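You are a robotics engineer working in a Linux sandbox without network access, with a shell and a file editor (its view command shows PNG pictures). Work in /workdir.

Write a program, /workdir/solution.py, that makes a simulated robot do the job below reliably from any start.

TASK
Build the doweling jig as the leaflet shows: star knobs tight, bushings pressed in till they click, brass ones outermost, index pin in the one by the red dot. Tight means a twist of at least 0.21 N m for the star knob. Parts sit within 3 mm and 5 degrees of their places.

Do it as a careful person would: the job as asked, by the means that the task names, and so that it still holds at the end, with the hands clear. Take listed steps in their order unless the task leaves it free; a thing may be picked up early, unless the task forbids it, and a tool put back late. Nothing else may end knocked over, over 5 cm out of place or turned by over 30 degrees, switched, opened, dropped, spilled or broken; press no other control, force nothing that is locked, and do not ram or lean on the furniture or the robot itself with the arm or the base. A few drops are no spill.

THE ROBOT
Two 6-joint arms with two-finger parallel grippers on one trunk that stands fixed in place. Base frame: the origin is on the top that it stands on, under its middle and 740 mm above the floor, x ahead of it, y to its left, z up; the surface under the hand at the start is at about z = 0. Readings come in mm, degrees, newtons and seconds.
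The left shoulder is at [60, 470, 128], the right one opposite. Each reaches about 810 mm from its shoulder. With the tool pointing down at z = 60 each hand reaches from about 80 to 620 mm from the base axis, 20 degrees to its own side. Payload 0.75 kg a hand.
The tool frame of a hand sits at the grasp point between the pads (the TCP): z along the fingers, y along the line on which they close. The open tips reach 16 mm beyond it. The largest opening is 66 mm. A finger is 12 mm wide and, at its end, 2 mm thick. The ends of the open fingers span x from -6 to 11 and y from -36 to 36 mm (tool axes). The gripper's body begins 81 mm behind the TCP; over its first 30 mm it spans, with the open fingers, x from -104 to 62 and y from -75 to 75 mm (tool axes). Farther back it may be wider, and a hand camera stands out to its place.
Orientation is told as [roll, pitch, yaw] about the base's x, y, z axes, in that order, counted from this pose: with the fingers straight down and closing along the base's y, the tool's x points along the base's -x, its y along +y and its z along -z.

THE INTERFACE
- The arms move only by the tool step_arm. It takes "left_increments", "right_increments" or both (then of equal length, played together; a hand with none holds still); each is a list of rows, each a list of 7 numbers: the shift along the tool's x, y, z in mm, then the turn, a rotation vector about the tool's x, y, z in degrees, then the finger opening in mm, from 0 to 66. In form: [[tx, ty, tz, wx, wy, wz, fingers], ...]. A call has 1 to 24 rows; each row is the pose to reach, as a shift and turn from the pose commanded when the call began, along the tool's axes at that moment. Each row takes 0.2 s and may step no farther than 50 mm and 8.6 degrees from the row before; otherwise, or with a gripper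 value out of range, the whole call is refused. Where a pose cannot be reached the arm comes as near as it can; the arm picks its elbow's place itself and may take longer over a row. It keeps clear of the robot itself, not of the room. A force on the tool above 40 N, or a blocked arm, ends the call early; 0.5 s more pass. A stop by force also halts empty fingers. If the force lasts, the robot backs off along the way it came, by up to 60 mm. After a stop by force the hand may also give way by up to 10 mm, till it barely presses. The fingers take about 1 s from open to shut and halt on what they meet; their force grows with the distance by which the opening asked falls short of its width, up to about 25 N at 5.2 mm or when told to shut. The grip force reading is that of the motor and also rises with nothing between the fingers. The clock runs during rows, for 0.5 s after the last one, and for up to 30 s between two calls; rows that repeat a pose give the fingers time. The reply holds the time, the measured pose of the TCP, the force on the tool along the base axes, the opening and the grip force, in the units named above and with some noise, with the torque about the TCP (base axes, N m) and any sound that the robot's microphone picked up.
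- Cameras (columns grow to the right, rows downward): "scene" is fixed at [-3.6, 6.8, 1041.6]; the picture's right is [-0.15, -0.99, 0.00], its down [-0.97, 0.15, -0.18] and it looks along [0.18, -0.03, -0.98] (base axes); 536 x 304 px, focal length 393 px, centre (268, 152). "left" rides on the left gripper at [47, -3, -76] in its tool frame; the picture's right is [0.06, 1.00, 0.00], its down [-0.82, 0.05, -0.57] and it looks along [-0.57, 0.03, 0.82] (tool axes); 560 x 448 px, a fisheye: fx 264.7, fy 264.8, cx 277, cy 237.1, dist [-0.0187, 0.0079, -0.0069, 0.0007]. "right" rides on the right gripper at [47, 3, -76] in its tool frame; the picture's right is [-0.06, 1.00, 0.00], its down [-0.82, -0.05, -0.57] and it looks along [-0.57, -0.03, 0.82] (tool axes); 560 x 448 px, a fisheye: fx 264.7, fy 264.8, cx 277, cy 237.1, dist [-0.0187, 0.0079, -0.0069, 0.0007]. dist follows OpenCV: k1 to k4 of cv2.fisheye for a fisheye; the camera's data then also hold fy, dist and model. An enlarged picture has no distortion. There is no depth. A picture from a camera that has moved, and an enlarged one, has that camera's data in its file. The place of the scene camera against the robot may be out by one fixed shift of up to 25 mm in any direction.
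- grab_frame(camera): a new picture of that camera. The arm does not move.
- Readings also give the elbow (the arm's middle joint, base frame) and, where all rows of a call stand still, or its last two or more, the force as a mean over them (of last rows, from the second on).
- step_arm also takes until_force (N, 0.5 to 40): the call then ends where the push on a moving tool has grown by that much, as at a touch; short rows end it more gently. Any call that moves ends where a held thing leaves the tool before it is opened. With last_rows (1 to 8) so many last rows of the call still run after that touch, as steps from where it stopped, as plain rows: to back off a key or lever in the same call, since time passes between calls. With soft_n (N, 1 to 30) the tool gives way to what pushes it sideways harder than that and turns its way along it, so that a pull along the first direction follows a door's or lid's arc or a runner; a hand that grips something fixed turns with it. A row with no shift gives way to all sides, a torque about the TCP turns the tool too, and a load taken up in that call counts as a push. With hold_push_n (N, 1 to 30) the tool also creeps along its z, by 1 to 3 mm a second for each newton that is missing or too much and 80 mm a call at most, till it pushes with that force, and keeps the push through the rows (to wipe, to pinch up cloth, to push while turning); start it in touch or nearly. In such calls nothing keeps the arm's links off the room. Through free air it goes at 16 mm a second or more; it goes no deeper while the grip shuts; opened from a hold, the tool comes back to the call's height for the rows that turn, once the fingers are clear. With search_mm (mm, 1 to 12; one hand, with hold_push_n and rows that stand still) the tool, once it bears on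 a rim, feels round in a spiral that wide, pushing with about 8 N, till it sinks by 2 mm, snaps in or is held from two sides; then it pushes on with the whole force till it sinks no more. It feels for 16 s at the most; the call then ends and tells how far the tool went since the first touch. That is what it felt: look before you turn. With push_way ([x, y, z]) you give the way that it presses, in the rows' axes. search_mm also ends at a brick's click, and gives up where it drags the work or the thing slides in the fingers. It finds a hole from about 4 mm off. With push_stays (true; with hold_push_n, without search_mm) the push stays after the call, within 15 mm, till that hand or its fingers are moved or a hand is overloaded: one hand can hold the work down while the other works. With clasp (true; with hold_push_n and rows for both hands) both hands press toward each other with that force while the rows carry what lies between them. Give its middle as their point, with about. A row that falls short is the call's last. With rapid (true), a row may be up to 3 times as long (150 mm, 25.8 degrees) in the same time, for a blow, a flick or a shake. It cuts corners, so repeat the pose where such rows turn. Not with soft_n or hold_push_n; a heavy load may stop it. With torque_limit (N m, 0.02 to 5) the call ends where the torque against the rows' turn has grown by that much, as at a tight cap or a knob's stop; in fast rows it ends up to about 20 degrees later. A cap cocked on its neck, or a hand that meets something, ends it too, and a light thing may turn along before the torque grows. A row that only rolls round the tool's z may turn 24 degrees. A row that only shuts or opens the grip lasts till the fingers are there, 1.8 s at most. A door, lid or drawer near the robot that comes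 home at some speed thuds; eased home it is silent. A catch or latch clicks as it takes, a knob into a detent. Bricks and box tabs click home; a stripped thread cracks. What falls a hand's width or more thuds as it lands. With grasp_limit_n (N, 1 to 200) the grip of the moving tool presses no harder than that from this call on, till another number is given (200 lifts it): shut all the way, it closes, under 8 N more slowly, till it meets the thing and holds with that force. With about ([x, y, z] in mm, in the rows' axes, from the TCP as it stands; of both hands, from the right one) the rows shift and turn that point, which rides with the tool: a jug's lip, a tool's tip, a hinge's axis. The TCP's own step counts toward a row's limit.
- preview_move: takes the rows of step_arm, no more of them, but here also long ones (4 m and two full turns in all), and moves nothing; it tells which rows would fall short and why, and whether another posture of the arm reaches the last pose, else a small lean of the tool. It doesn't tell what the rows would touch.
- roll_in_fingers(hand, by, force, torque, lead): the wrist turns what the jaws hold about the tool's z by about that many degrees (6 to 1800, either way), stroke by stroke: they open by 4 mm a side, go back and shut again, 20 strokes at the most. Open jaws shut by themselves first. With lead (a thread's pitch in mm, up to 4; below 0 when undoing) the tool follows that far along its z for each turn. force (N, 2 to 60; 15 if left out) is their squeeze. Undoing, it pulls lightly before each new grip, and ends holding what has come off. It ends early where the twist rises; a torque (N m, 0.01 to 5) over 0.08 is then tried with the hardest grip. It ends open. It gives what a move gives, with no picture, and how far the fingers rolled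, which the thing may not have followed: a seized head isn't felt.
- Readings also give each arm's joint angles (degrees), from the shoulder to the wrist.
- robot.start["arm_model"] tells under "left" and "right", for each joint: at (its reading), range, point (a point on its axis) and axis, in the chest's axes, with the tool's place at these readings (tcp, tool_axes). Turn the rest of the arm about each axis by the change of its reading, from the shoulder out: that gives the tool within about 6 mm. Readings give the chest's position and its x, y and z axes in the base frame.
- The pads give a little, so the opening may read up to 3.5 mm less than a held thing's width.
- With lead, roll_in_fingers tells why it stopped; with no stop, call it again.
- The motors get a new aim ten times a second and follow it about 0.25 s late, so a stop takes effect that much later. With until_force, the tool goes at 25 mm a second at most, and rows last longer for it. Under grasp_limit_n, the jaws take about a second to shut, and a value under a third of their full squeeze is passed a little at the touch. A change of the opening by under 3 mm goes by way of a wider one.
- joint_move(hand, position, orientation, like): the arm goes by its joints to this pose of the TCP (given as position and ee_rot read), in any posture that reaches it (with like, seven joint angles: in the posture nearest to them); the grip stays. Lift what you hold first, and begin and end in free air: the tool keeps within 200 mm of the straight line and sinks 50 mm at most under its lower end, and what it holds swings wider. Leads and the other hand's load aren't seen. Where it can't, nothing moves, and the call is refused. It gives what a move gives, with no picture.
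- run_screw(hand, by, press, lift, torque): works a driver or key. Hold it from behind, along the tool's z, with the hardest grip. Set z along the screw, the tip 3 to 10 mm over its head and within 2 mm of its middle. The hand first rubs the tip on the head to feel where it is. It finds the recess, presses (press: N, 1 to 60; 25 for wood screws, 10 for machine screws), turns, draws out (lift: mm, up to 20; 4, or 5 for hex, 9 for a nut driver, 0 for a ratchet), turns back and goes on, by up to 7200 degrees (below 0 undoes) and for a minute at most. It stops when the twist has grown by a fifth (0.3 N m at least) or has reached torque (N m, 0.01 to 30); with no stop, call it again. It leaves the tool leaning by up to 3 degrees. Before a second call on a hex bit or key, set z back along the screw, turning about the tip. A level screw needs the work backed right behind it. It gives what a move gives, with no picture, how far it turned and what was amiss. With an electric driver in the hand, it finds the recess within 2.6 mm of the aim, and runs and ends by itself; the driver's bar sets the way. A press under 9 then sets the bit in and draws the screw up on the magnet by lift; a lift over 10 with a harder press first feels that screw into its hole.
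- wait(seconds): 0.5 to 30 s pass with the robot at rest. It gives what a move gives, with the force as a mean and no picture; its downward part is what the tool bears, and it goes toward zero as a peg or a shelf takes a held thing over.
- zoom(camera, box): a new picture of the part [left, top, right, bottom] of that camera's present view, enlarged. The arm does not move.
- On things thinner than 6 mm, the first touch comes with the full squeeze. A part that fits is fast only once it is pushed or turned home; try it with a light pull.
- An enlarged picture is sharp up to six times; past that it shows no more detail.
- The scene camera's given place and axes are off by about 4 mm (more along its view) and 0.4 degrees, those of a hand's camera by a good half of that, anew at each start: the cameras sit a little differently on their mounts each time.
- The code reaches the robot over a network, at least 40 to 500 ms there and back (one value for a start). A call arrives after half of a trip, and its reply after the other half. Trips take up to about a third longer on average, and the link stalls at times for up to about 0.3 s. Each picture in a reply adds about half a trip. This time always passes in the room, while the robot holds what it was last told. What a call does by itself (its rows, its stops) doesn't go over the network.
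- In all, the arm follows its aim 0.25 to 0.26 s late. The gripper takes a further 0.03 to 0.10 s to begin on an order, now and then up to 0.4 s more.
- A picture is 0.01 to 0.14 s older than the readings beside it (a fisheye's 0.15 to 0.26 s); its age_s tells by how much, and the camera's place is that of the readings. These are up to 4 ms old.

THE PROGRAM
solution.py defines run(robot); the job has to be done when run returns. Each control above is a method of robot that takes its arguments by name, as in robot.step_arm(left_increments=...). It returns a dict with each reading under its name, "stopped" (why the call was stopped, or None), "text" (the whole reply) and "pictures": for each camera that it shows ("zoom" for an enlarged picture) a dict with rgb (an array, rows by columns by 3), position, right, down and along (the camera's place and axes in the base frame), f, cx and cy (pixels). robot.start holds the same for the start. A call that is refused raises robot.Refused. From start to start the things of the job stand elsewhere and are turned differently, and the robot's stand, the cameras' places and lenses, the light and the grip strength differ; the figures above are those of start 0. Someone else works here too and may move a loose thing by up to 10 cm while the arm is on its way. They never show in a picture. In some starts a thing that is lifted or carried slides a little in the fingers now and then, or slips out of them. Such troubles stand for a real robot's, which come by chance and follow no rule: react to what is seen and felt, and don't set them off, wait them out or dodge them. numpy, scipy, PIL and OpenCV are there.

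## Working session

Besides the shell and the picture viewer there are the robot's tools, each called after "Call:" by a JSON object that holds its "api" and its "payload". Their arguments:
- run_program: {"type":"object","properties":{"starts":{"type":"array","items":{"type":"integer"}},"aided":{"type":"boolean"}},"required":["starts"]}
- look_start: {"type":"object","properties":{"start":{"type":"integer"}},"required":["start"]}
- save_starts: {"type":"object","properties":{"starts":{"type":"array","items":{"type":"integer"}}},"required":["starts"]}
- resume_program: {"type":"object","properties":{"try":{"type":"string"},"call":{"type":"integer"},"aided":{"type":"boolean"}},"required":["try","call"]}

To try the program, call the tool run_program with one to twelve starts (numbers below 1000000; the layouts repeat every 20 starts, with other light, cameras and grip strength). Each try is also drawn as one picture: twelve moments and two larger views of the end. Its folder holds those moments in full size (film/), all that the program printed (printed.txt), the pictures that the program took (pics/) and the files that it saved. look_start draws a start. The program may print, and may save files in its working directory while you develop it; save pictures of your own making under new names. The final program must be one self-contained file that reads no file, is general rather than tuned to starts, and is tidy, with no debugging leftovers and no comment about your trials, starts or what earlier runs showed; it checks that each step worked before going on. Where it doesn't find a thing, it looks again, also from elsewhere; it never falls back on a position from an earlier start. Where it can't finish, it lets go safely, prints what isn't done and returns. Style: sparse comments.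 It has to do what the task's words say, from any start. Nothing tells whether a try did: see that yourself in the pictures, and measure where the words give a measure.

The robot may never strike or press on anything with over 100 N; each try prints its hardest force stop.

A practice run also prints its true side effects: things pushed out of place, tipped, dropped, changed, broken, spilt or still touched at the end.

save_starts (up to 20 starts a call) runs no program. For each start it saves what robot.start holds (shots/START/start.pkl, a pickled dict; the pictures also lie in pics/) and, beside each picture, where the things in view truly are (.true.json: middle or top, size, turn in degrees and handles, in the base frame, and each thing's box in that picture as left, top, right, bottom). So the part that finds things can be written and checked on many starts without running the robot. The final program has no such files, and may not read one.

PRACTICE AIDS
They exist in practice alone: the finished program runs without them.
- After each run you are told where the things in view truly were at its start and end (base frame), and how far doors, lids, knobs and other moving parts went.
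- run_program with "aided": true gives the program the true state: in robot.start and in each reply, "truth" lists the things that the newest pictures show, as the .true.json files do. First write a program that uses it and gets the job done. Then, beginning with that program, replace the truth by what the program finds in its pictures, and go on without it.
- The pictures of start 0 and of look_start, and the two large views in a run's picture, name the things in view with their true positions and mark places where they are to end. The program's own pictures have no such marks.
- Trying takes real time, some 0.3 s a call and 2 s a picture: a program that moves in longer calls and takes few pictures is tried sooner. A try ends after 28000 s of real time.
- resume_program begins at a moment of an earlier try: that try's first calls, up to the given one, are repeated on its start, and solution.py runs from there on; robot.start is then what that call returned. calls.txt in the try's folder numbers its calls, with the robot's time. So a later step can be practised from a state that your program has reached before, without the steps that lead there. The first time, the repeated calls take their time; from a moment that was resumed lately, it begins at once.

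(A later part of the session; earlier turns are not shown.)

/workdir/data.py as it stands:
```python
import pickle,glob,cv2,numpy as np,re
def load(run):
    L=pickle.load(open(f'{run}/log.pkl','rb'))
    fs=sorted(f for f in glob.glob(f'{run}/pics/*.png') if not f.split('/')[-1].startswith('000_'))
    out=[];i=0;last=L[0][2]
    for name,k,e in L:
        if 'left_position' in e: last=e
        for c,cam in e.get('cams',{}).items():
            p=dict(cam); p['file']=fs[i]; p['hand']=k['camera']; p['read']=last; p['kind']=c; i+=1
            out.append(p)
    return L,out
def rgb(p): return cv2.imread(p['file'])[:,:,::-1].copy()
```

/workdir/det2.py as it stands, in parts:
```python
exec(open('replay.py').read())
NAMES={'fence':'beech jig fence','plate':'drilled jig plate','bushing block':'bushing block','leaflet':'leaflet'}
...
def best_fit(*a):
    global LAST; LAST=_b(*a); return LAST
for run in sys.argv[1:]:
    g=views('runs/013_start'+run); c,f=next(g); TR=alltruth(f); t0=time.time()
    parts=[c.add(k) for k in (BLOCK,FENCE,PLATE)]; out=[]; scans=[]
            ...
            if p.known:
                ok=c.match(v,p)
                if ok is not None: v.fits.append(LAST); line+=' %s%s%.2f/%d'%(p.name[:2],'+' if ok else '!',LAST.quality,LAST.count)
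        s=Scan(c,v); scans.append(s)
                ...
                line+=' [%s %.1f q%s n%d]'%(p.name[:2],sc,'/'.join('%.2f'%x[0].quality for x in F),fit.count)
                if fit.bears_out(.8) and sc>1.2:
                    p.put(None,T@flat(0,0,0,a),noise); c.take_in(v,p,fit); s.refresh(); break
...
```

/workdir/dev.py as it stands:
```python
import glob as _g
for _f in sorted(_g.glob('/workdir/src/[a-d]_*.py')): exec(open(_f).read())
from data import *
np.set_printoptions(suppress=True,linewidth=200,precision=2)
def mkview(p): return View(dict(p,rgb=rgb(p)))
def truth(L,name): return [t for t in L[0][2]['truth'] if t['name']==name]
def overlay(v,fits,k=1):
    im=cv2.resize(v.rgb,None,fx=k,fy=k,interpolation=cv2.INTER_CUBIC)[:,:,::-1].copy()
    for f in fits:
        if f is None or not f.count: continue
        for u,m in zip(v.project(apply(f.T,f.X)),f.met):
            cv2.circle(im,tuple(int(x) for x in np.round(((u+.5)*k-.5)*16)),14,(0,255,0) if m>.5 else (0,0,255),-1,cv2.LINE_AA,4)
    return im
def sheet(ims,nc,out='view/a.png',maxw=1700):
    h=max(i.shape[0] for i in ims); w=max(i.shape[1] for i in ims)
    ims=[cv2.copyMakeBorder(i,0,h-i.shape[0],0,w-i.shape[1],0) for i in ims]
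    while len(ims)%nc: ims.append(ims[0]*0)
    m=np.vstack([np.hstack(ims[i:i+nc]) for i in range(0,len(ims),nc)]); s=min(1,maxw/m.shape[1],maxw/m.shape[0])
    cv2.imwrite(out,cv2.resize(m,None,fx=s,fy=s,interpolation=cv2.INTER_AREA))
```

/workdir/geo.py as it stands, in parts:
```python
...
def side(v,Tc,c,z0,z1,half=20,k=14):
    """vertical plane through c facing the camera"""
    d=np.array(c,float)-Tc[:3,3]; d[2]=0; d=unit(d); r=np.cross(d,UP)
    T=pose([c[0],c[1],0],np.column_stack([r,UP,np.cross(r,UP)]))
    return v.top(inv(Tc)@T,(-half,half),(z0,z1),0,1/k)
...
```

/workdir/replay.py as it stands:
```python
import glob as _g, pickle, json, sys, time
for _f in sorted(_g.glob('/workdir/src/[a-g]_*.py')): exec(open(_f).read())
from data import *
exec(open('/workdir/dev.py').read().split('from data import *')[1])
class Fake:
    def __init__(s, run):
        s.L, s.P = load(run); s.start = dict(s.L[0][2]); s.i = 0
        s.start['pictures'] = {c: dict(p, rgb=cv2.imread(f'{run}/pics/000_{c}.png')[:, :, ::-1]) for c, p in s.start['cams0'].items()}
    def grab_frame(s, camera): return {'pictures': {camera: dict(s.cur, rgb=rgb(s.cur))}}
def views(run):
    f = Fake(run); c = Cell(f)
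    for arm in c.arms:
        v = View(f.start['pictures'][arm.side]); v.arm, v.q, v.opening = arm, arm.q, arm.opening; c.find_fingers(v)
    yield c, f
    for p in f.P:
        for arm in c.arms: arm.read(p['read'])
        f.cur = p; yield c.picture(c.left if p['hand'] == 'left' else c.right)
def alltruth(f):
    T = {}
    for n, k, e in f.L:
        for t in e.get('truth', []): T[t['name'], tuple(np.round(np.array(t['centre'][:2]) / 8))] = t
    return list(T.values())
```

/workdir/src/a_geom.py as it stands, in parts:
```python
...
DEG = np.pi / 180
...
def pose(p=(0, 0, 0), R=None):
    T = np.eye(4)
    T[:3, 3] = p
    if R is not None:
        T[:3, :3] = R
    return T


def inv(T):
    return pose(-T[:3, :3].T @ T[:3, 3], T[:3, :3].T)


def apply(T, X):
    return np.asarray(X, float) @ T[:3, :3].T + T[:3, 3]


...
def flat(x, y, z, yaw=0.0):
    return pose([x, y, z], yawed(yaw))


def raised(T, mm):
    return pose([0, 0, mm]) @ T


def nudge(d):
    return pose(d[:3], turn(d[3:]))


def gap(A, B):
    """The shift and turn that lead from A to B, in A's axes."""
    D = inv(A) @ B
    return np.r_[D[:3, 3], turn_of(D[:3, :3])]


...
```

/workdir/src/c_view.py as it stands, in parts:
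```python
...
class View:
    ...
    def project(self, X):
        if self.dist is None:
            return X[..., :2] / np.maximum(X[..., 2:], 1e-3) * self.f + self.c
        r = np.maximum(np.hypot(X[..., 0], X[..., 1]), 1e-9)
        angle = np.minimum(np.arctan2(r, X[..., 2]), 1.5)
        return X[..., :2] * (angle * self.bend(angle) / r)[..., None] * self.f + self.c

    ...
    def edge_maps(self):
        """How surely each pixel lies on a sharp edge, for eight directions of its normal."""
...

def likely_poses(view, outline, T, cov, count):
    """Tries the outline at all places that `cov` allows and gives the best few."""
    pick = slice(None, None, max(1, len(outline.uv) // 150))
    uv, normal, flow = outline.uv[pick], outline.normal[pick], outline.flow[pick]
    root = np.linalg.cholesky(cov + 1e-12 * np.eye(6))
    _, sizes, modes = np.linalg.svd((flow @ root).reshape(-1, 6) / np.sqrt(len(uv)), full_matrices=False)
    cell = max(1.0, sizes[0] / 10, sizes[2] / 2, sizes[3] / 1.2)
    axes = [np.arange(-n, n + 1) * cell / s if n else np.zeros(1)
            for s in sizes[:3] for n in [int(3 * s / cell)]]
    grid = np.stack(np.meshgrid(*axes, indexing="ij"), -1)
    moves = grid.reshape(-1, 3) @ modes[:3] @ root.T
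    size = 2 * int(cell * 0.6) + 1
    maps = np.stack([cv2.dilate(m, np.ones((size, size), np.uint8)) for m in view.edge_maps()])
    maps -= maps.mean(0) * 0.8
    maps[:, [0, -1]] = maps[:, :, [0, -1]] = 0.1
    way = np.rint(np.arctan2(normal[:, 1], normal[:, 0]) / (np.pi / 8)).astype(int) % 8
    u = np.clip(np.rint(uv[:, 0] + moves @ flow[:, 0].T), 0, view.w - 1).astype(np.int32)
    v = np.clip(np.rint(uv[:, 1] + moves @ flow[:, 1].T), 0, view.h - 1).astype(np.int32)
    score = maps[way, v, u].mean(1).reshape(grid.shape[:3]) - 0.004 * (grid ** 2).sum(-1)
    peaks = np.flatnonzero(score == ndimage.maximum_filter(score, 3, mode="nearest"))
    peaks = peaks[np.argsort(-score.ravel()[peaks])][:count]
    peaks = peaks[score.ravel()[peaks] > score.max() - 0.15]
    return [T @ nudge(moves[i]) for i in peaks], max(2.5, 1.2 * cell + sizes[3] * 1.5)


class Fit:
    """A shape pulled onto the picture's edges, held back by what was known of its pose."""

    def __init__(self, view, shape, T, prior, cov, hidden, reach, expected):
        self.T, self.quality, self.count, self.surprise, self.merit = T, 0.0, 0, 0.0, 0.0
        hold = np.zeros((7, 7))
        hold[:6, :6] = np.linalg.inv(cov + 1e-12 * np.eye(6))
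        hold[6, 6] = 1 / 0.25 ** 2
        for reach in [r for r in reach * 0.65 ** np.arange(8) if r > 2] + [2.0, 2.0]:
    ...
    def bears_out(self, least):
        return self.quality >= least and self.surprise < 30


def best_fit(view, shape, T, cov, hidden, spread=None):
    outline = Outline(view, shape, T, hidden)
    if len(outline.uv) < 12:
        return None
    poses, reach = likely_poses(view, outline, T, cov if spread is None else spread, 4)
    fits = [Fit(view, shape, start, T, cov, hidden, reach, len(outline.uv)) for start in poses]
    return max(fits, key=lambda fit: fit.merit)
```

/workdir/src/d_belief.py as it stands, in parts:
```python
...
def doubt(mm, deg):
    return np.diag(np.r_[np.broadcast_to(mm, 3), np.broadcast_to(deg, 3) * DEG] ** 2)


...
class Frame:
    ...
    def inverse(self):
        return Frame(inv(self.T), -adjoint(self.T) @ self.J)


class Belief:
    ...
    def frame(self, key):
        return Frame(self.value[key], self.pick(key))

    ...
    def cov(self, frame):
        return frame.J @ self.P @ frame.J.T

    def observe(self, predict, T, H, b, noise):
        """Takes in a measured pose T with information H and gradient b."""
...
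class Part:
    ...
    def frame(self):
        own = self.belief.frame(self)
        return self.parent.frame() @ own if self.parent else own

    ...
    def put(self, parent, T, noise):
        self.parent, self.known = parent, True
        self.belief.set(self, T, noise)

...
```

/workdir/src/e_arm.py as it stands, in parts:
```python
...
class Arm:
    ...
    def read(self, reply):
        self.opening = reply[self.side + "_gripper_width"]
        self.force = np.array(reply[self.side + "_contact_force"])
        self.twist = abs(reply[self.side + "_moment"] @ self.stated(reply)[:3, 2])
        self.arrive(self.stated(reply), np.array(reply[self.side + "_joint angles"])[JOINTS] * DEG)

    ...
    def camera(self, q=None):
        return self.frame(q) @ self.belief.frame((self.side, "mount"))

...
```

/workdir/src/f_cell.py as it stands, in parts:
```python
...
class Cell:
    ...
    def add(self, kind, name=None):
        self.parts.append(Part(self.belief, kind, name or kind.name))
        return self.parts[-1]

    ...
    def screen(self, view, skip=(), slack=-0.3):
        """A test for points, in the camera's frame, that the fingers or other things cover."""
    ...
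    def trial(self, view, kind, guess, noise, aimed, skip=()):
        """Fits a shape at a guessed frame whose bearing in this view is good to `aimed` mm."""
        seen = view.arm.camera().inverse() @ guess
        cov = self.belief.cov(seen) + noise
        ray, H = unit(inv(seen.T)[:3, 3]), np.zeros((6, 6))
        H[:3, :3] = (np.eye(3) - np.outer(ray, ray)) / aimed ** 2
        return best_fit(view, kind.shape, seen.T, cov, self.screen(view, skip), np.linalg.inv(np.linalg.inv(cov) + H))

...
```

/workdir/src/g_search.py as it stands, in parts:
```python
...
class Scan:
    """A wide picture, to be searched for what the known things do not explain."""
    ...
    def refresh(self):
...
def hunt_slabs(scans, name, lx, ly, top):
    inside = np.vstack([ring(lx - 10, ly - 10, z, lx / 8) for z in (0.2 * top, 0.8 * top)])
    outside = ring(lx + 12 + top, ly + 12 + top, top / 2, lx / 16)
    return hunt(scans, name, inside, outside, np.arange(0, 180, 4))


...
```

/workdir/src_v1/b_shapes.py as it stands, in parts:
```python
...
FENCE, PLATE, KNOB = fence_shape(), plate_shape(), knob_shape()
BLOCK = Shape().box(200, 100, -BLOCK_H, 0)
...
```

View /workdir/view/a.png

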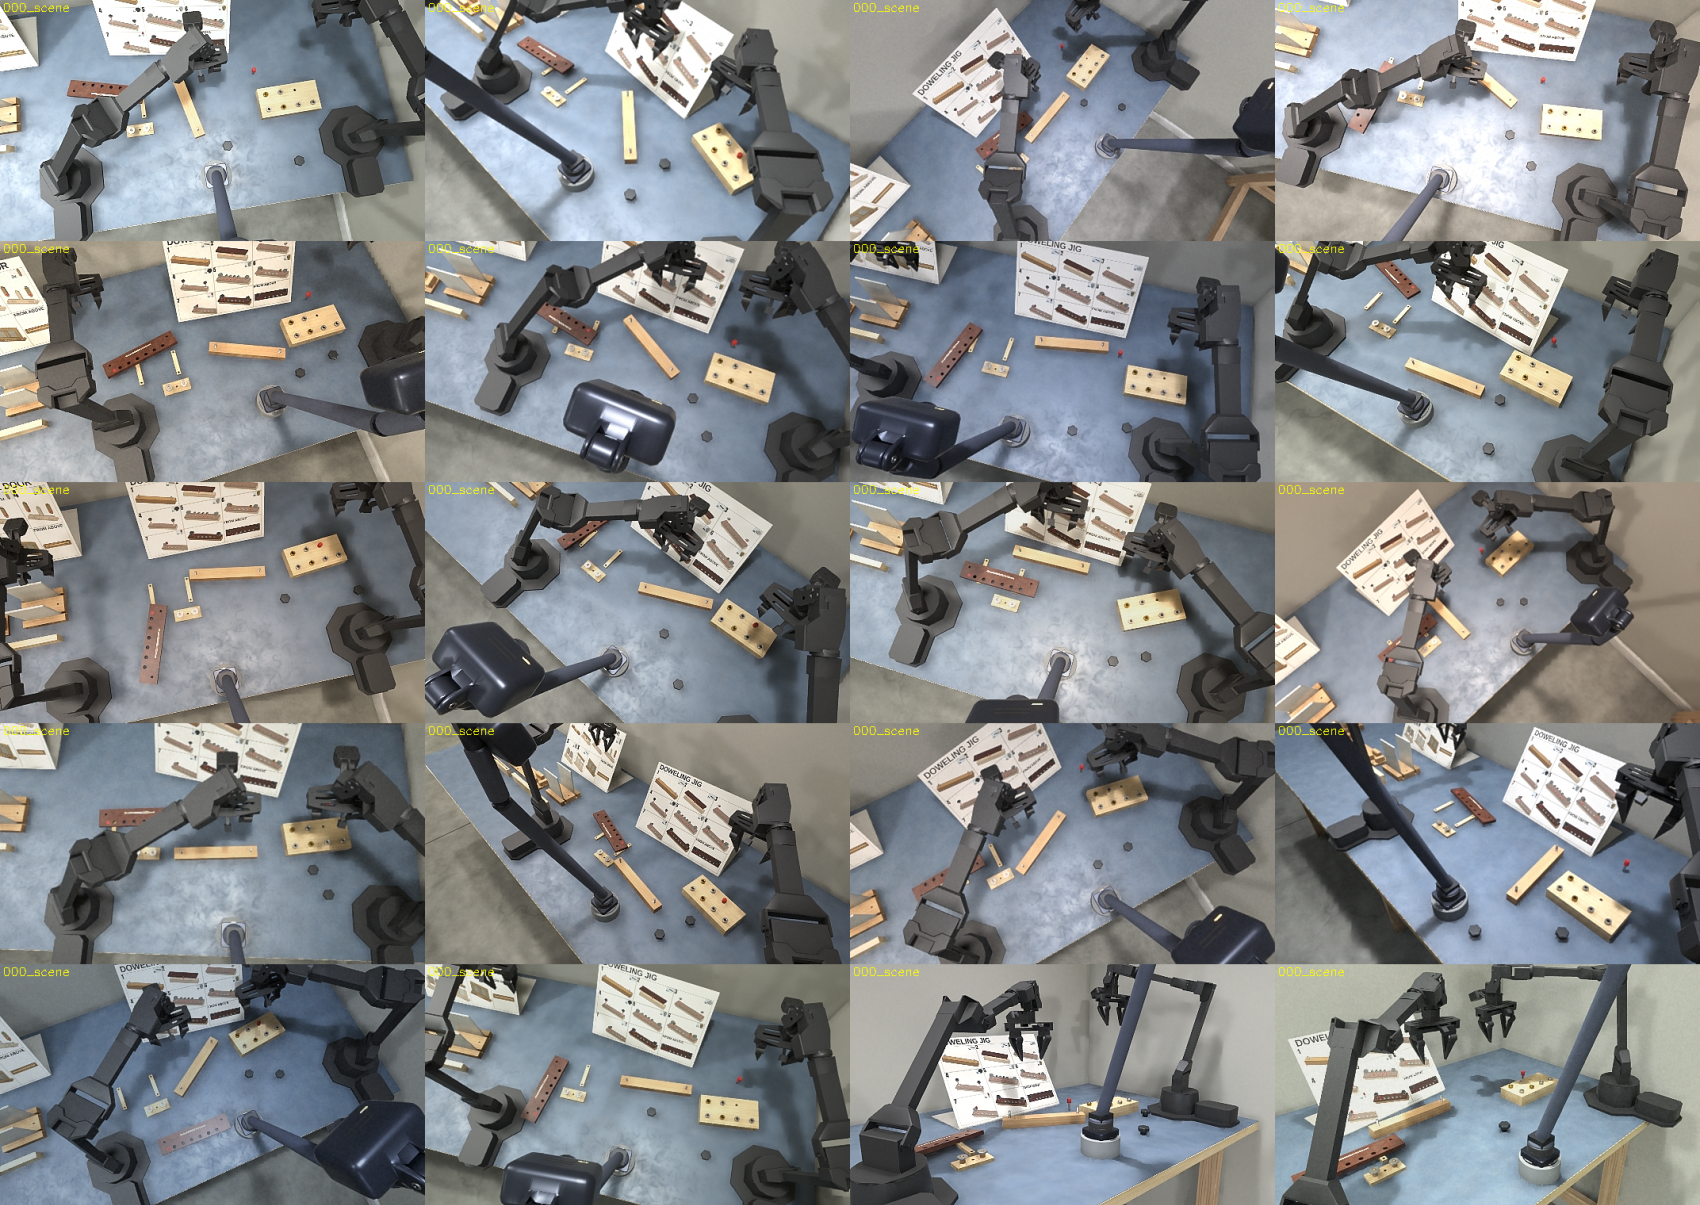

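```bash
cd /workdir; python - <<'E'
s=open('src/c_view.py').read()
a=s.index('def likely_poses'); b=s.index('class Fit')
s=s[:a]+'''def likely_poses(view, outline, T, cov, count):
    """Tries the outline at all places that `cov` allows and gives the best few."""
    pick = slice(None, None, max(1, len(outline.uv) // 110))
    uv, normal, flow = outline.uv[pick], outline.normal[pick], outline.flow[pick]
    root = np.linalg.cholesky(cov + 1e-12 * np.eye(6))
    _, sizes, modes = np.linalg.svd((flow @ root).reshape(-1, 6) / np.sqrt(len(uv)), full_matrices=False)
    cell, nodes = 1.0, np.zeros((1, 0))
    while np.prod(np.maximum(5 * sizes / cell, 1)) > 40000:
        cell *= 1.08
    for size in np.maximum(sizes, 1e-6):
        steps = np.arange(-int(3.4 * size / cell), 3.4 * size / cell) * cell / size
        nodes = np.c_[np.repeat(nodes, len(steps), 0), np.tile(steps, len(nodes))]
        nodes = nodes[(nodes ** 2).sum(1) < 12]
    moves = nodes @ modes @ root.T
    blot = np.ones((2 * int(cell * 0.65) + 1,) * 2, np.uint8)
    maps = np.stack([cv2.dilate(m, blot) for m in view.edge_maps()])
    maps -= maps.mean(0) * 0.8
    maps[:, [0, -1]] = maps[:, :, [0, -1]] = 0.1
    way = np.rint(np.arctan2(normal[:, 1], normal[:, 0]) / (np.pi / 8)).astype(int) % 8
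    u = np.clip(np.rint(uv[:, 0] + moves @ flow[:, 0].T), 0, view.w - 1).astype(np.int32)
    v = np.clip(np.rint(uv[:, 1] + moves @ flow[:, 1].T), 0, view.h - 1).astype(np.int32)
    score = maps[way, v, u].mean(1) - 0.004 * (nodes ** 2).sum(1)
    poses, least = [], score.max() - 0.12
    while len(poses) < count and score.max() > least:
        poses.append(T @ nudge(moves[score.argmax()]))
        score[np.linalg.norm((nodes - nodes[score.argmax()]) * sizes, axis=1) < 1.5 * cell + 0.8] = -9
    return poses, max(2.5, 1.6 * cell)


'''+s[b:]
s=s.replace("cov if spread is None else spread, 4)","cov if spread is None else spread, 5)")
open('src/c_view.py','w').write(s)
E
sed -i 's/ok=c.match(v,p)/ok=c.match(v,p,least=.85)/; s/fit.bears_out(.8) and sc>1.2/fit.bears_out(.9) and sc>1.2/' det2.py
(python det2.py 20 21 23 24 26 27 > /tmp/a.txt &  python det2.py 28 30 33 35 36 39 > /tmp/b.txt; wait); cat /tmp/a.txt /tmp/b.txt
```

```text
20 r0 [bu 1.9 q0.95 n107] r1 bu+1.00/61 [fe 1.9 q0.92 n78] r2 bu+1.00/71 fe+0.89/46 r3 bu!0.89/94 fe!0.75/55 r4 bu!0.79/90 fe!0.81/76 r5 bu!0.53/92 l6 fe+0.98/47 [pl 1.5 q0.96/0.68 n142] l7 bu+1.00/46 fe+0.98/95 pl+0.99/172 l8 fe+0.95/73 pl+0.89/85 l9 fe+1.00/64 pl+0.98/173 l10 bu+1.00/40 fe+0.91/129 pl+0.94/53 l11 fe+0.95/91 pl+0.89/163
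      [('bu', [-6, 2]), ('fe', [-4, -1]), ('pl', [-2, -2])]
21 r0 [bu 1.8 q0.93 n97] r1 bu+0.93/107 [fe 1.9 q0.98 n84] r2 bu+1.00/56 fe+0.89/36 r3 bu+1.00/80 fe+1.00/43 r4 bu+1.00/42 fe+0.98/43 r5 bu+0.99/103 fe!0.77/43 l6 fe+1.00/40 [pl 1.4 q0.71/0.86 n185] l7 bu+0.95/60 fe+0.94/89 l8 fe+0.91/35 l9 fe+0.98/41 [pl 1.4 q0.72/0.82 n166] l10 fe+0.97/115 [pl 1.4 q0.77/0.97 n111] l11 fe+0.92/51 pl+0.85/123
      [('bu', [0, 7]), ('fe', [-3, 5]), ('pl', [-10, 5])]
23 r0 [bu 1.7 q0.99 n91] r1 bu+1.00/66 [fe 1.7 q0.99 n97] r2 bu+1.00/27 fe+0.85/80 r3 bu+0.90/115 fe+0.94/67 r4 bu+0.98/47 fe+0.96/89 r5 bu+0.97/76 fe+0.95/93 l6 [pl 1.4 q0.97/0.68 n197] l7 bu+1.00/37 fe+0.95/78 pl+0.99/169 l8 fe+0.91/46 pl+0.98/177 l9 fe+1.00/19 pl!0.73/192 l10 fe+1.00/40 pl+0.88/111 l11 fe+0.94/18 pl!0.83/153
      [('bu', [-3, 4]), ('fe', [-7, 5]), ('pl', [-9, 2])]
24 r0 [bu 1.5 q0.97 n94] r1 bu+0.87/90 [fe 1.7 q0.93 n70] r2 bu+0.88/73 fe+0.87/31 r3 bu+0.91/87 fe!0.71/38 r4 bu+0.88/107 fe!0.76/91 r5 bu+0.89/87 fe!0.80/44 l6 fe+0.97/63 [pl 1.7 q0.76/1.00 n189] l7 bu+0.98/48 fe!0.80/97 pl+0.99/109 l8 fe+1.00/26 pl+0.99/70 l9 bu!0.71/14 fe+0.94/35 pl+0.93/171 l10 bu+0.93/43 fe+0.94/125 pl+0.98/89 l11 fe+0.94/32 pl+0.97/163
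      [('bu', [6, 1]), ('fe', [4, 0]), ('pl', [2, 1])]
26 r0 [bu 1.9 q0.98 n96] r1 bu+0.89/45 [fe 1.9 q0.91 n100] r2 bu+0.94/33 fe+0.90/127 r3 bu+0.98/110 fe+0.92/106 r4 bu+0.96/70 fe+0.98/91 r5 bu+0.97/71 fe+0.96/93 l6 [pl 1.5 q0.66/1.00 n154] l7 bu+0.97/37 fe+0.89/76 pl+0.98/174 l8 fe+0.95/76 pl+0.96/201 l9 bu+0.89/18 fe+1.00/61 pl!0.80/179 l10 bu+0.97/29 fe+0.95/43 pl+1.00/98 l11 fe+0.97/32 pl+0.99/130
      [('bu', [-2, -7]), ('fe', [3, -8]), ('pl', [9, -5])]
27 r0 [bu 1.8 q0.99 n104] [fe 1.1 q0.75 n39] r1 bu!0.47/94 [fe 1.9 q0.99 n81] r2 bu!0.49/101 fe+0.97/37 r3 bu!0.55/101 r4 bu!0.77/71 fe+0.88/128 r5 bu!0.43/85 fe+0.87/62 l6 bu!0.80/16 fe+0.93/67 [pl 1.2 q0.99/0.83 n105] l7 bu!0.55/46 fe!0.83/59 pl+0.93/87 l8 fe+0.94/35 l9 bu!0.68/34 pl+0.98/117 l10 bu!0.54/20 fe+0.97/125 l11 fe+0.94/49 pl!0.81/95
      [('bu', [5, 1]), ('fe', [0, 6]), ('pl', [-10, 10])]
28 r0 [bu 1.5 q0.99 n69] r1 bu+0.96/69 [fe 1.5 q0.99 n100] [pl 1.1 q0.73/0.73 n59] r2 bu+0.93/14 fe+1.00/107 r3 bu+1.00/80 fe!0.75/100 r4 bu+1.00/31 fe+0.98/88 r5 bu+0.98/80 fe+0.98/96 l6 [pl 1.2 q0.99/0.71 n156] l7 bu+1.00/48 fe+0.97/73 pl+0.97/194 l8 fe+0.92/77 pl+0.99/217 l9 fe+0.95/43 pl+0.97/154 l10 fe+0.91/56 pl+0.99/151 l11 fe+0.90/39 pl+0.99/191
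      [('bu', [-6, 0]), ('fe', [-5, 0]), ('pl', [-5, 0])]
30 r0 [bu 1.6 q0.98 n100] r1 bu+1.00/84 [fe 1.8 q0.94 n72] r2 bu!0.81/101 fe+0.96/49 r3 bu+0.97/77 fe+0.95/40 r4 bu+0.88/85 fe+0.97/29 r5 bu+0.87/90 fe+0.94/17 l6 bu!0.84/19 fe+0.94/34 [pl 1.5 q0.68/0.96 n192] l7 bu+0.95/63 fe+0.95/129 pl+0.99/137 l8 fe+0.94/137 pl+0.99/166 l9 bu+0.91/34 fe+0.98/109 pl+1.00/166 l10 bu+0.87/23 fe+0.99/78 pl+1.00/164 l11 fe+0.96/122 pl+0.98/152
      [('bu', [2, 0]), ('fe', [0, -1]), ('pl', [-1, -2])]
33 r0 [bu 1.7 q0.99 n107] [fe 1.5 q0.76 n74] r1 bu+0.99/86 [fe 1.5 q0.96 n68] r2 bu+0.92/107 fe+0.96/27 r3 bu+0.93/99 fe!0.65/17 r4 bu+1.00/77 fe+0.90/129 r5 bu+0.91/116 fe+0.90/48 l6 bu!0.00/0 fe+0.97/59 [pl 1.5 q0.97/0.66 n158] l7 bu+0.95/60 fe!0.67/92 pl+0.98/191 l8 pl+0.89/168 l9 pl!0.78/177 l10 fe+0.90/128 pl!0.81/151 l11 fe!0.77/43 pl!0.84/161
      [('bu', [-3, 0]), ('fe', [-5, -2]), ('pl', [-7, -3])]
35 r0 [bu 1.5 q0.94 n111] [fe 1.1 q0.97 n64] r1 bu+0.98/105 [fe 1.3 q1.00 n62] r2 bu!0.60/104 fe+0.98/41 r3 bu!0.82/93 fe+0.94/51 r4 bu+0.96/82 fe+0.89/94 r5 bu+0.99/118 fe+0.97/149 l6 fe+1.00/22 [pl 1.5 q0.60/0.83 n123] l7 bu+0.96/47 fe+0.97/73 [pl 1.5 q0.70/1.00 n166] l8 fe+0.97/33 pl+0.86/69 l9 fe+1.00/36 pl!0.84/204 l10 bu+0.96/23 fe+0.89/57 pl!0.74/42 l11 pl+0.95/158
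      [('bu', [4, 4]), ('fe', [3, 4]), ('pl', [-2, 4])]
36 r0 [bu 1.6 q0.96 n83] r1 bu+0.96/83 r2 bu!0.19/53 r3 bu+0.97/92 [fe 1.8 q0.93 n69] r4 bu+0.98/53 fe+1.00/39 [pl 1.5 q0.77/0.96 n115] r5 bu+0.90/94 fe+0.90/30 l6 bu!0.56/25 fe!0.81/37 pl+0.93/124 l7 bu+1.00/48 fe!0.82/129 pl+0.92/146 l8 bu+0.93/19 fe+0.89/133 pl+0.92/159 l9 bu+1.00/31 fe!0.84/75 pl+0.99/103 l10 fe+0.97/106 pl+0.93/175 l11 fe+0.99/119 pl+0.93/164
      [('bu', [1, 0]), ('fe', [0, 0]), ('pl', [0, -1])]
39 r0 [bu 1.5 q0.98 n90] r1 bu+0.99/97 r2 bu+0.98/91 r3 bu+0.99/110 r4 bu+0.94/63 [fe 1.2 q0.83 n49] r5 bu+0.87/103 l6 [fe 1.7 q0.57 n110] [pl 1.4 q0.67/0.97 n155] l7 bu+0.98/54 pl+1.00/132 [fe 1.7 q0.96 n70] l8 fe+0.96/70 pl!0.83/76 l9 fe+0.96/83 pl+0.98/173 l10 fe+0.99/67 pl!0.83/87 l11 fe+0.99/78 pl+0.94/163
      [('bu', [9, 8]), ('fe', [4, 9]), ('pl', [3, 7])]
```

```bash
cd /workdir; sed -i "s|line+=' %s%s%.2f/%d'%(p.name\[:2\],'+' if ok else '!',LAST.quality,LAST.count)|line+=' %s%s%.2f/%d/s%.0f'%(p.name[:2],'+' if ok else '!',LAST.quality,LAST.count,LAST.surprise)|" det2.py; python det2.py 20
```

```text
20 r0 [bu 1.9 q0.95 n107] r1 bu+1.00/61/s13 [fe 1.9 q0.92 n78] r2 bu+1.00/71/s12 fe+0.89/46/s0 r3 bu!0.89/94/s33 fe!0.75/55/s12 r4 bu!0.79/90/s13 fe!0.81/76/s37 r5 bu!0.53/92/s4 l6 fe+0.98/47/s3 [pl 1.5 q0.96/0.68 n142] l7 bu+1.00/46/s10 fe+0.98/95/s7 pl+0.99/172/s5 l8 fe+0.95/73/s9 pl+0.89/85/s0 l9 fe+1.00/64/s1 pl+0.98/173/s9 l10 bu+1.00/40/s2 fe+0.91/129/s7 pl+0.94/53/s1 l11 fe+0.95/91/s1 pl+0.89/163/s2
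      [('bu', [-6, 2]), ('fe', [-4, -1]), ('pl', [-2, -2])]
```

View /workdir/view/a.png

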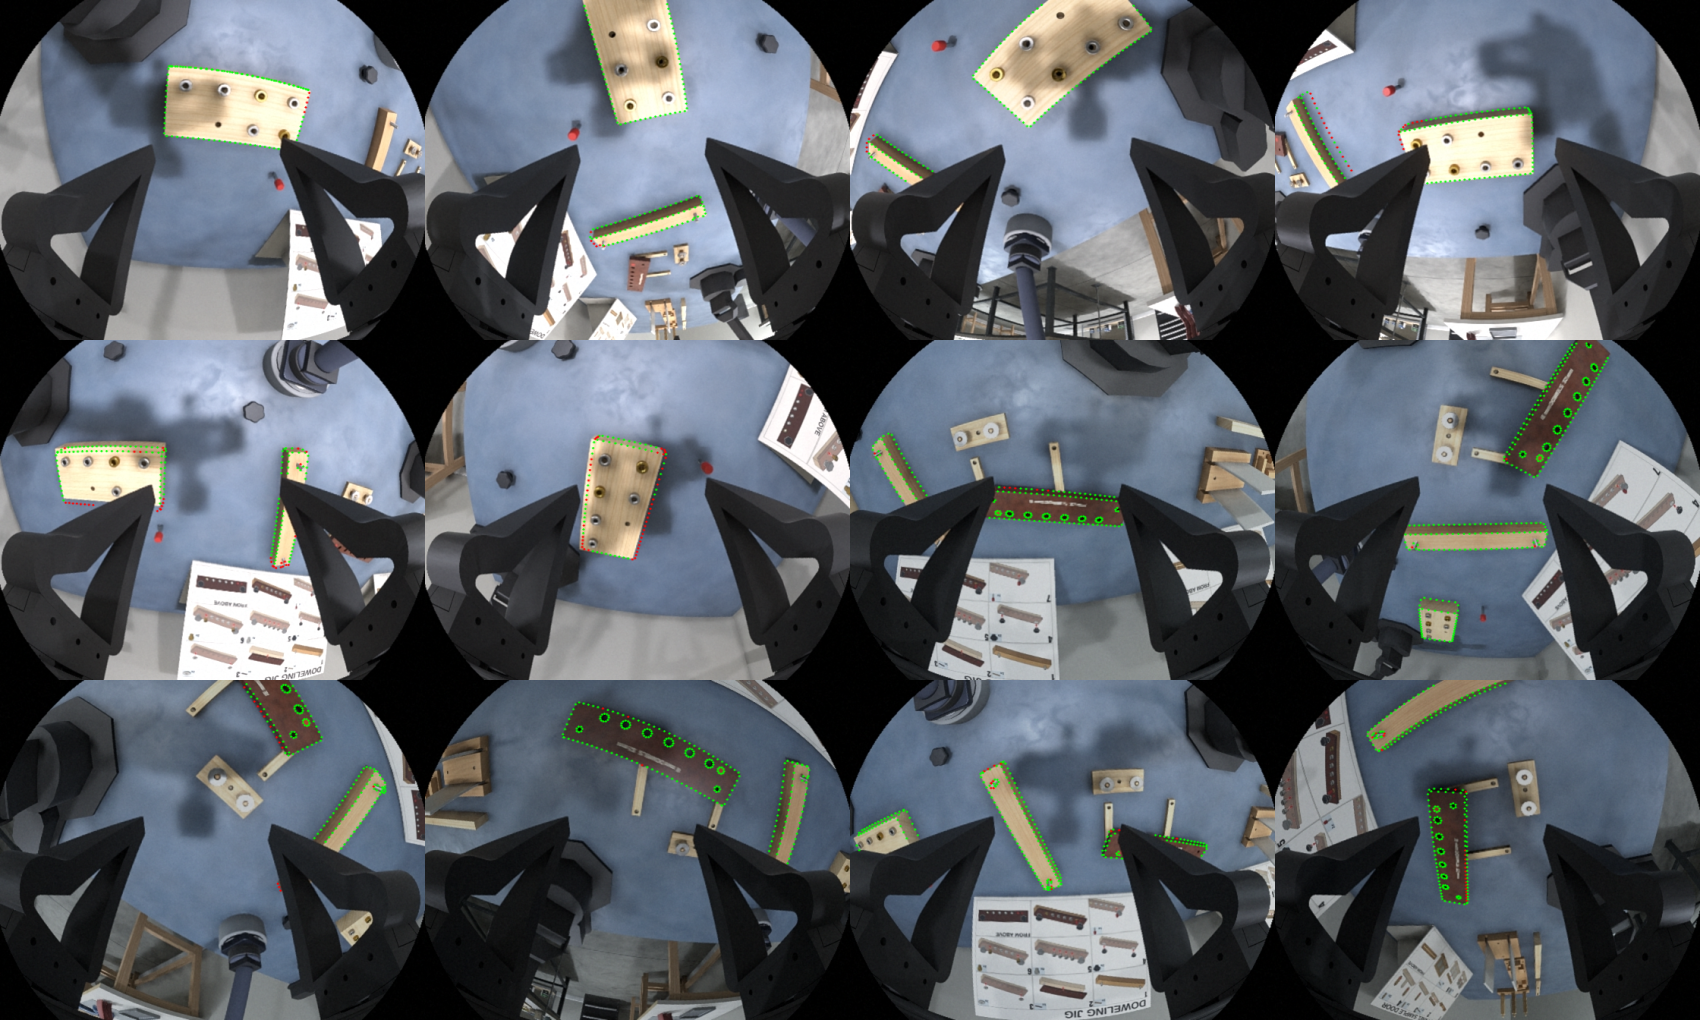

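```bash
cd /workdir; cat > det3.py <<'E'
exec(open('replay.py').read())
def sm(c,v,p,noise):
    guess,hidden=v.arm.camera(v.q).inverse()@p.frame(),c.screen(v,[p])
    fit=best_fit(v,p.shape,guess.T,c.belief.cov(guess)+noise,hidden)
    if fit is not None and fit.bears_out(.85):
        c.belief.observe(lambda:v.arm.camera(v.q).inverse()@p.frame(),fit.T,fit.H,fit.b,noise)
    return fit
for run in sys.argv[1:]:
    g=views('runs/013_start'+run); c,f=next(g); TR=alltruth(f); t0=time.time()
    parts=[c.add(k) for k in (BLOCK,FENCE,PLATE)]; out=[]; V=[]; ims=[]
    N=doubt(1.5,.4)
    for n,v in enumerate(g):
        line=''; V.append(v)
        for p in parts:
            if p.known:
                fit=sm(c,v,p,N)
                if fit: line+=' %s%s%.2f/s%.0f'%(p.name[:2],'+' if fit.bears_out(.85) else '!',fit.quality,fit.surprise)
        s=Scan(c,v)
        for p in parts:
            k=p.kind
            if p.known: continue
            noise=doubt([50,50,.2],[.1,.1,4])
            if k is PLATE: G=[(sc,raised(T,21)) for sc,T in hunt_slabs([s],'brown',260,58,22)]; noise=doubt([50,50,4],[6,2.5,4])
            else: G=[(sc,raised(T,k.height)) for sc,T in hunt_slabs([s],'wood',*(k.shape.boxes[0][1][:2]*2),k.height)]
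            for sc,T in [g for g in G if g[0]>1.15]:
                F=[(c.trial(v,k,T@flat(0,0,0,a),noise,5),a) for a in ((0,180) if k is PLATE else (0,))]
                F=[x for x in F if x[0]]
                if not F: continue
                fit,a=max(F,key=lambda x:x[0].merit)
                if fit.bears_out(.9):
                    line+=' [%s]'%p.name[:2]
                    p.put(None,T@flat(0,0,0,a),noise); c.belief.observe(lambda:v.arm.camera(v.q).inverse()@p.frame(),fit.T,fit.H,fit.b,N); s.refresh(); break
        if line: out.append('%s%d'%(v.arm.side[0],n)+line)
    print(run,' '.join(out)); out=[]
    for n,v in enumerate(V):
        line=''; F=[]
        for p in parts:
            if not p.known: continue
            pred=v.arm.camera(v.q).T@np.eye(4); T0=p.T
            fit=sm(c,v,p,doubt(.5,.15)); F.append(fit)
            if fit and fit.count:
                e=np.linalg.norm(v.project(apply(inv(pred)@T0,fit.X))-v.project(apply(fit.T,fit.X)),axis=1).mean()
                line+=' %s%s%.2f/%.1fpx'%(p.name[:2],'+' if fit.bears_out(.85) else '!',fit.quality,e)
        out.append('%s%d'%(v.arm.side[0],n)+line); ims.append(overlay(v,F))
    print('   ',' '.join(out))
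    for a in c.arms: print('   ',a.side,c.belief.value[a.side,'joints']/DEG,gap(pose(a.shoulder),c.belief.value[a.side,'base'])/[1,1,1,DEG,DEG,DEG],gap(a.mount,c.belief.value[a.side,'mount'])/[1,1,1,DEG,DEG,DEG])
sheet(ims[:12],4)
E
(python det3.py 20 24 > /tmp/a.txt &  python det3.py 33 27 > /tmp/b.txt; wait); cat /tmp/a.txt /tmp/b.txt
```

```text
20 r0 [bu] r1 bu+1.00/s7 [fe] r2 bu+1.00/s3 fe+1.00/s1 r3 bu+0.94/s12 fe+1.00/s1 r4 bu+0.98/s1 fe+0.95/s1 r5 bu+0.99/s2 l6 fe+1.00/s3 [pl] l7 bu+1.00/s1 fe+0.98/s2 pl+0.99/s1 l8 fe+0.93/s2 pl+0.91/s1 l9 fe+1.00/s2 pl+0.99/s1 l10 bu+1.00/s1 fe+0.91/s0 pl+0.94/s0 l11 fe+0.95/s0 pl+0.89/s0
    r0 bu!0.74/1.3px fe+0.97/0.6px r1 bu+1.00/0.7px fe+1.00/0.3px pl+1.00/0.5px r2 bu+1.00/0.5px fe+1.00/0.6px r3 bu+0.94/1.0px fe+1.00/0.2px r4 bu+0.98/0.4px fe+0.95/0.7px r5 bu+0.99/0.5px l6 fe+1.00/0.6px pl+0.96/0.6px l7 bu+1.00/0.4px fe+0.98/0.1px pl+0.99/0.5px l8 fe+0.92/0.8px pl+0.91/0.5px l9 fe+0.98/0.8px pl+0.98/0.2px l10 bu+1.00/0.5px fe+0.88/0.5px pl+0.94/0.3px l11 fe+0.93/0.1px pl+0.89/0.3px
    left [ 0.4   0.05 -0.12 -2.81  2.09  0.11] [ 3.94 -2.42  1.48  0.51 -0.1   0.  ] [ 3.2  -1.25 -1.05 -0.13 -0.32 -0.29]
    right [ 0.2  -0.09 -0.11  1.13 -1.3  -2.03] [-0.26  0.98 -1.26 -0.01 -0.02 -0.  ] [-3.38 -1.82 -0.46  0.05 -0.15  0.06]
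24 r0 [bu] r1 bu+0.87/s1 [fe] r2 bu+0.86/s2 fe+0.94/s1 r3 bu+0.91/s7 fe!0.68/s0 r4 bu+0.91/s5 fe!0.76/s1 r5 bu+0.91/s3 fe!0.80/s1 l6 fe+0.91/s6 [pl] l7 bu+0.98/s6 fe!0.80/s10 pl+0.99/s2 l8 fe+0.96/s12 pl+0.97/s3 l9 bu+0.86/s2 fe+0.92/s3 pl+0.93/s4 l10 bu+0.93/s5 fe+0.87/s5 pl+0.98/s2 l11 fe+0.97/s8 pl+0.97/s2
    r0 bu+0.96/0.6px r1 bu+0.87/1.9px fe+0.93/1.0px r2 bu+0.86/0.6px fe+0.88/1.0px r3 bu+0.91/1.4px fe!0.68/0.5px r4 bu+0.90/1.2px fe!0.75/0.9px r5 bu+0.91/0.5px fe!0.80/0.4px l6 fe+0.97/2.5px pl+1.00/0.5px l7 bu+0.98/0.6px fe!0.79/0.6px pl+0.99/0.6px l8 fe+1.00/1.2px pl+0.97/0.7px l9 bu!0.71/0.4px fe+0.94/0.7px pl+0.93/0.5px l10 bu+0.93/0.3px fe+0.94/0.8px pl+0.98/0.4px l11 fe+0.97/0.5px pl+0.97/0.3px
    left [ 0.35 -0.57 -0.27 -1.53  3.05 -0.81] [10.84 -4.91  0.53  0.34  0.47  0.  ] [ 1.53 -0.29  4.08 -0.18 -0.24 -0.12]
    right [ 1.35 -0.41 -0.02 -3.36 -2.9  -4.22] [-5.3   2.91 -1.65 -0.66 -0.2   0.  ] [-1.58 -0.13  1.39  0.1   0.02  0.23]
33 r0 [bu] r1 bu+0.99/s1 r2 bu+0.97/s4 r3 bu+0.94/s7 r4 bu+1.00/s0 [fe] r5 bu+0.91/s1 fe+0.88/s0 l6 bu!0.00/s0 fe+0.97/s9 [pl] l7 bu+0.97/s2 fe!0.69/s3 pl+0.98/s0 l8 pl+0.88/s2 l9 pl!0.74/s6 l10 fe+0.91/s4 pl+0.93/s2 l11 fe!0.84/s4 pl!0.82/s1
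    r0 bu+0.99/0.9px fe!0.73/0.6px r1 bu+0.98/0.6px fe+0.96/0.8px pl+0.96/1.0px r2 bu+0.89/0.7px fe+0.96/0.2px r3 bu+0.93/0.9px fe!0.65/0.3px pl+0.86/0.4px r4 bu+1.00/0.3px fe+0.92/0.4px pl+1.00/0.4px r5 bu+0.91/0.4px fe+0.88/0.5px l6 fe+0.97/0.5px pl+0.97/1.0px l7 bu+0.97/0.5px fe!0.69/0.8px pl+0.99/1.0px l8 pl+0.90/0.6px l9 pl!0.78/1.9px l10 fe+0.91/0.5px pl+0.87/0.3px l11 fe!0.72/0.9px pl!0.84/0.5px
    left [-0.07  0.66 -0.02 -0.43  3.51 -3.32] [ 5.78 -2.77  1.59 -0.23  0.32  0.  ] [ 0.23 -0.29  1.05 -0.05  0.03 -0.15]
    right [ 1.09 -0.32 -0.07 -2.73 -0.23 -4.03] [-3.3   2.1   0.91 -0.52  0.6   0.  ] [-2.14 -0.3  -3.99  0.03 -0.05  0.04]
27 r0 [bu] r1 bu+0.98/s20 [fe] r2 bu+0.98/s8 fe+1.00/s3 r3 bu!0.76/s5 r4 bu!0.79/s5 fe+0.92/s6 r5 bu+0.87/s8 fe+0.90/s3 l6 bu!0.83/s4 fe+0.93/s4 [pl] l7 bu+1.00/s21 fe+0.98/s4 pl+0.92/s2 l8 fe+0.94/s2 l9 bu!0.77/s4 pl+0.98/s6 l10 bu+0.89/s2 fe+0.95/s5 l11 fe+0.90/s3 pl+0.86/s1
    r0 bu!0.99/5.0px fe!0.74/4.2px r1 bu+0.98/1.4px fe+1.00/0.4px r2 bu+0.98/0.4px fe+1.00/0.8px r3 bu!0.76/1.4px r4 bu!0.80/1.4px fe+0.92/0.9px r5 bu+0.87/1.8px fe+0.88/0.9px l6 bu!0.83/1.5px fe!0.78/0.1px pl+0.97/0.8px l7 bu+1.00/0.4px fe+0.98/0.9px pl+0.92/1.0px l8 fe+0.94/1.1px l9 bu!0.74/0.1px pl+0.98/0.7px l10 bu+0.89/0.5px fe+0.96/0.2px l11 fe+0.90/0.9px pl!0.83/0.3px
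    left [-0.29 -0.3   0.09  1.3  -0.77  1.9 ] [-7.89  1.95  0.97  0.11  0.66 -0.  ] [ 0.18 -0.63 -5.44 -0.2   0.18  0.06]
    right [-1.1  -0.16  0.66  4.69  0.56  1.96] [ 0.71  1.17 -0.76  0.5  -0.42 -0.  ] [-0.26  0.71  0.22 -0.29  0.1   0.1 ]
```

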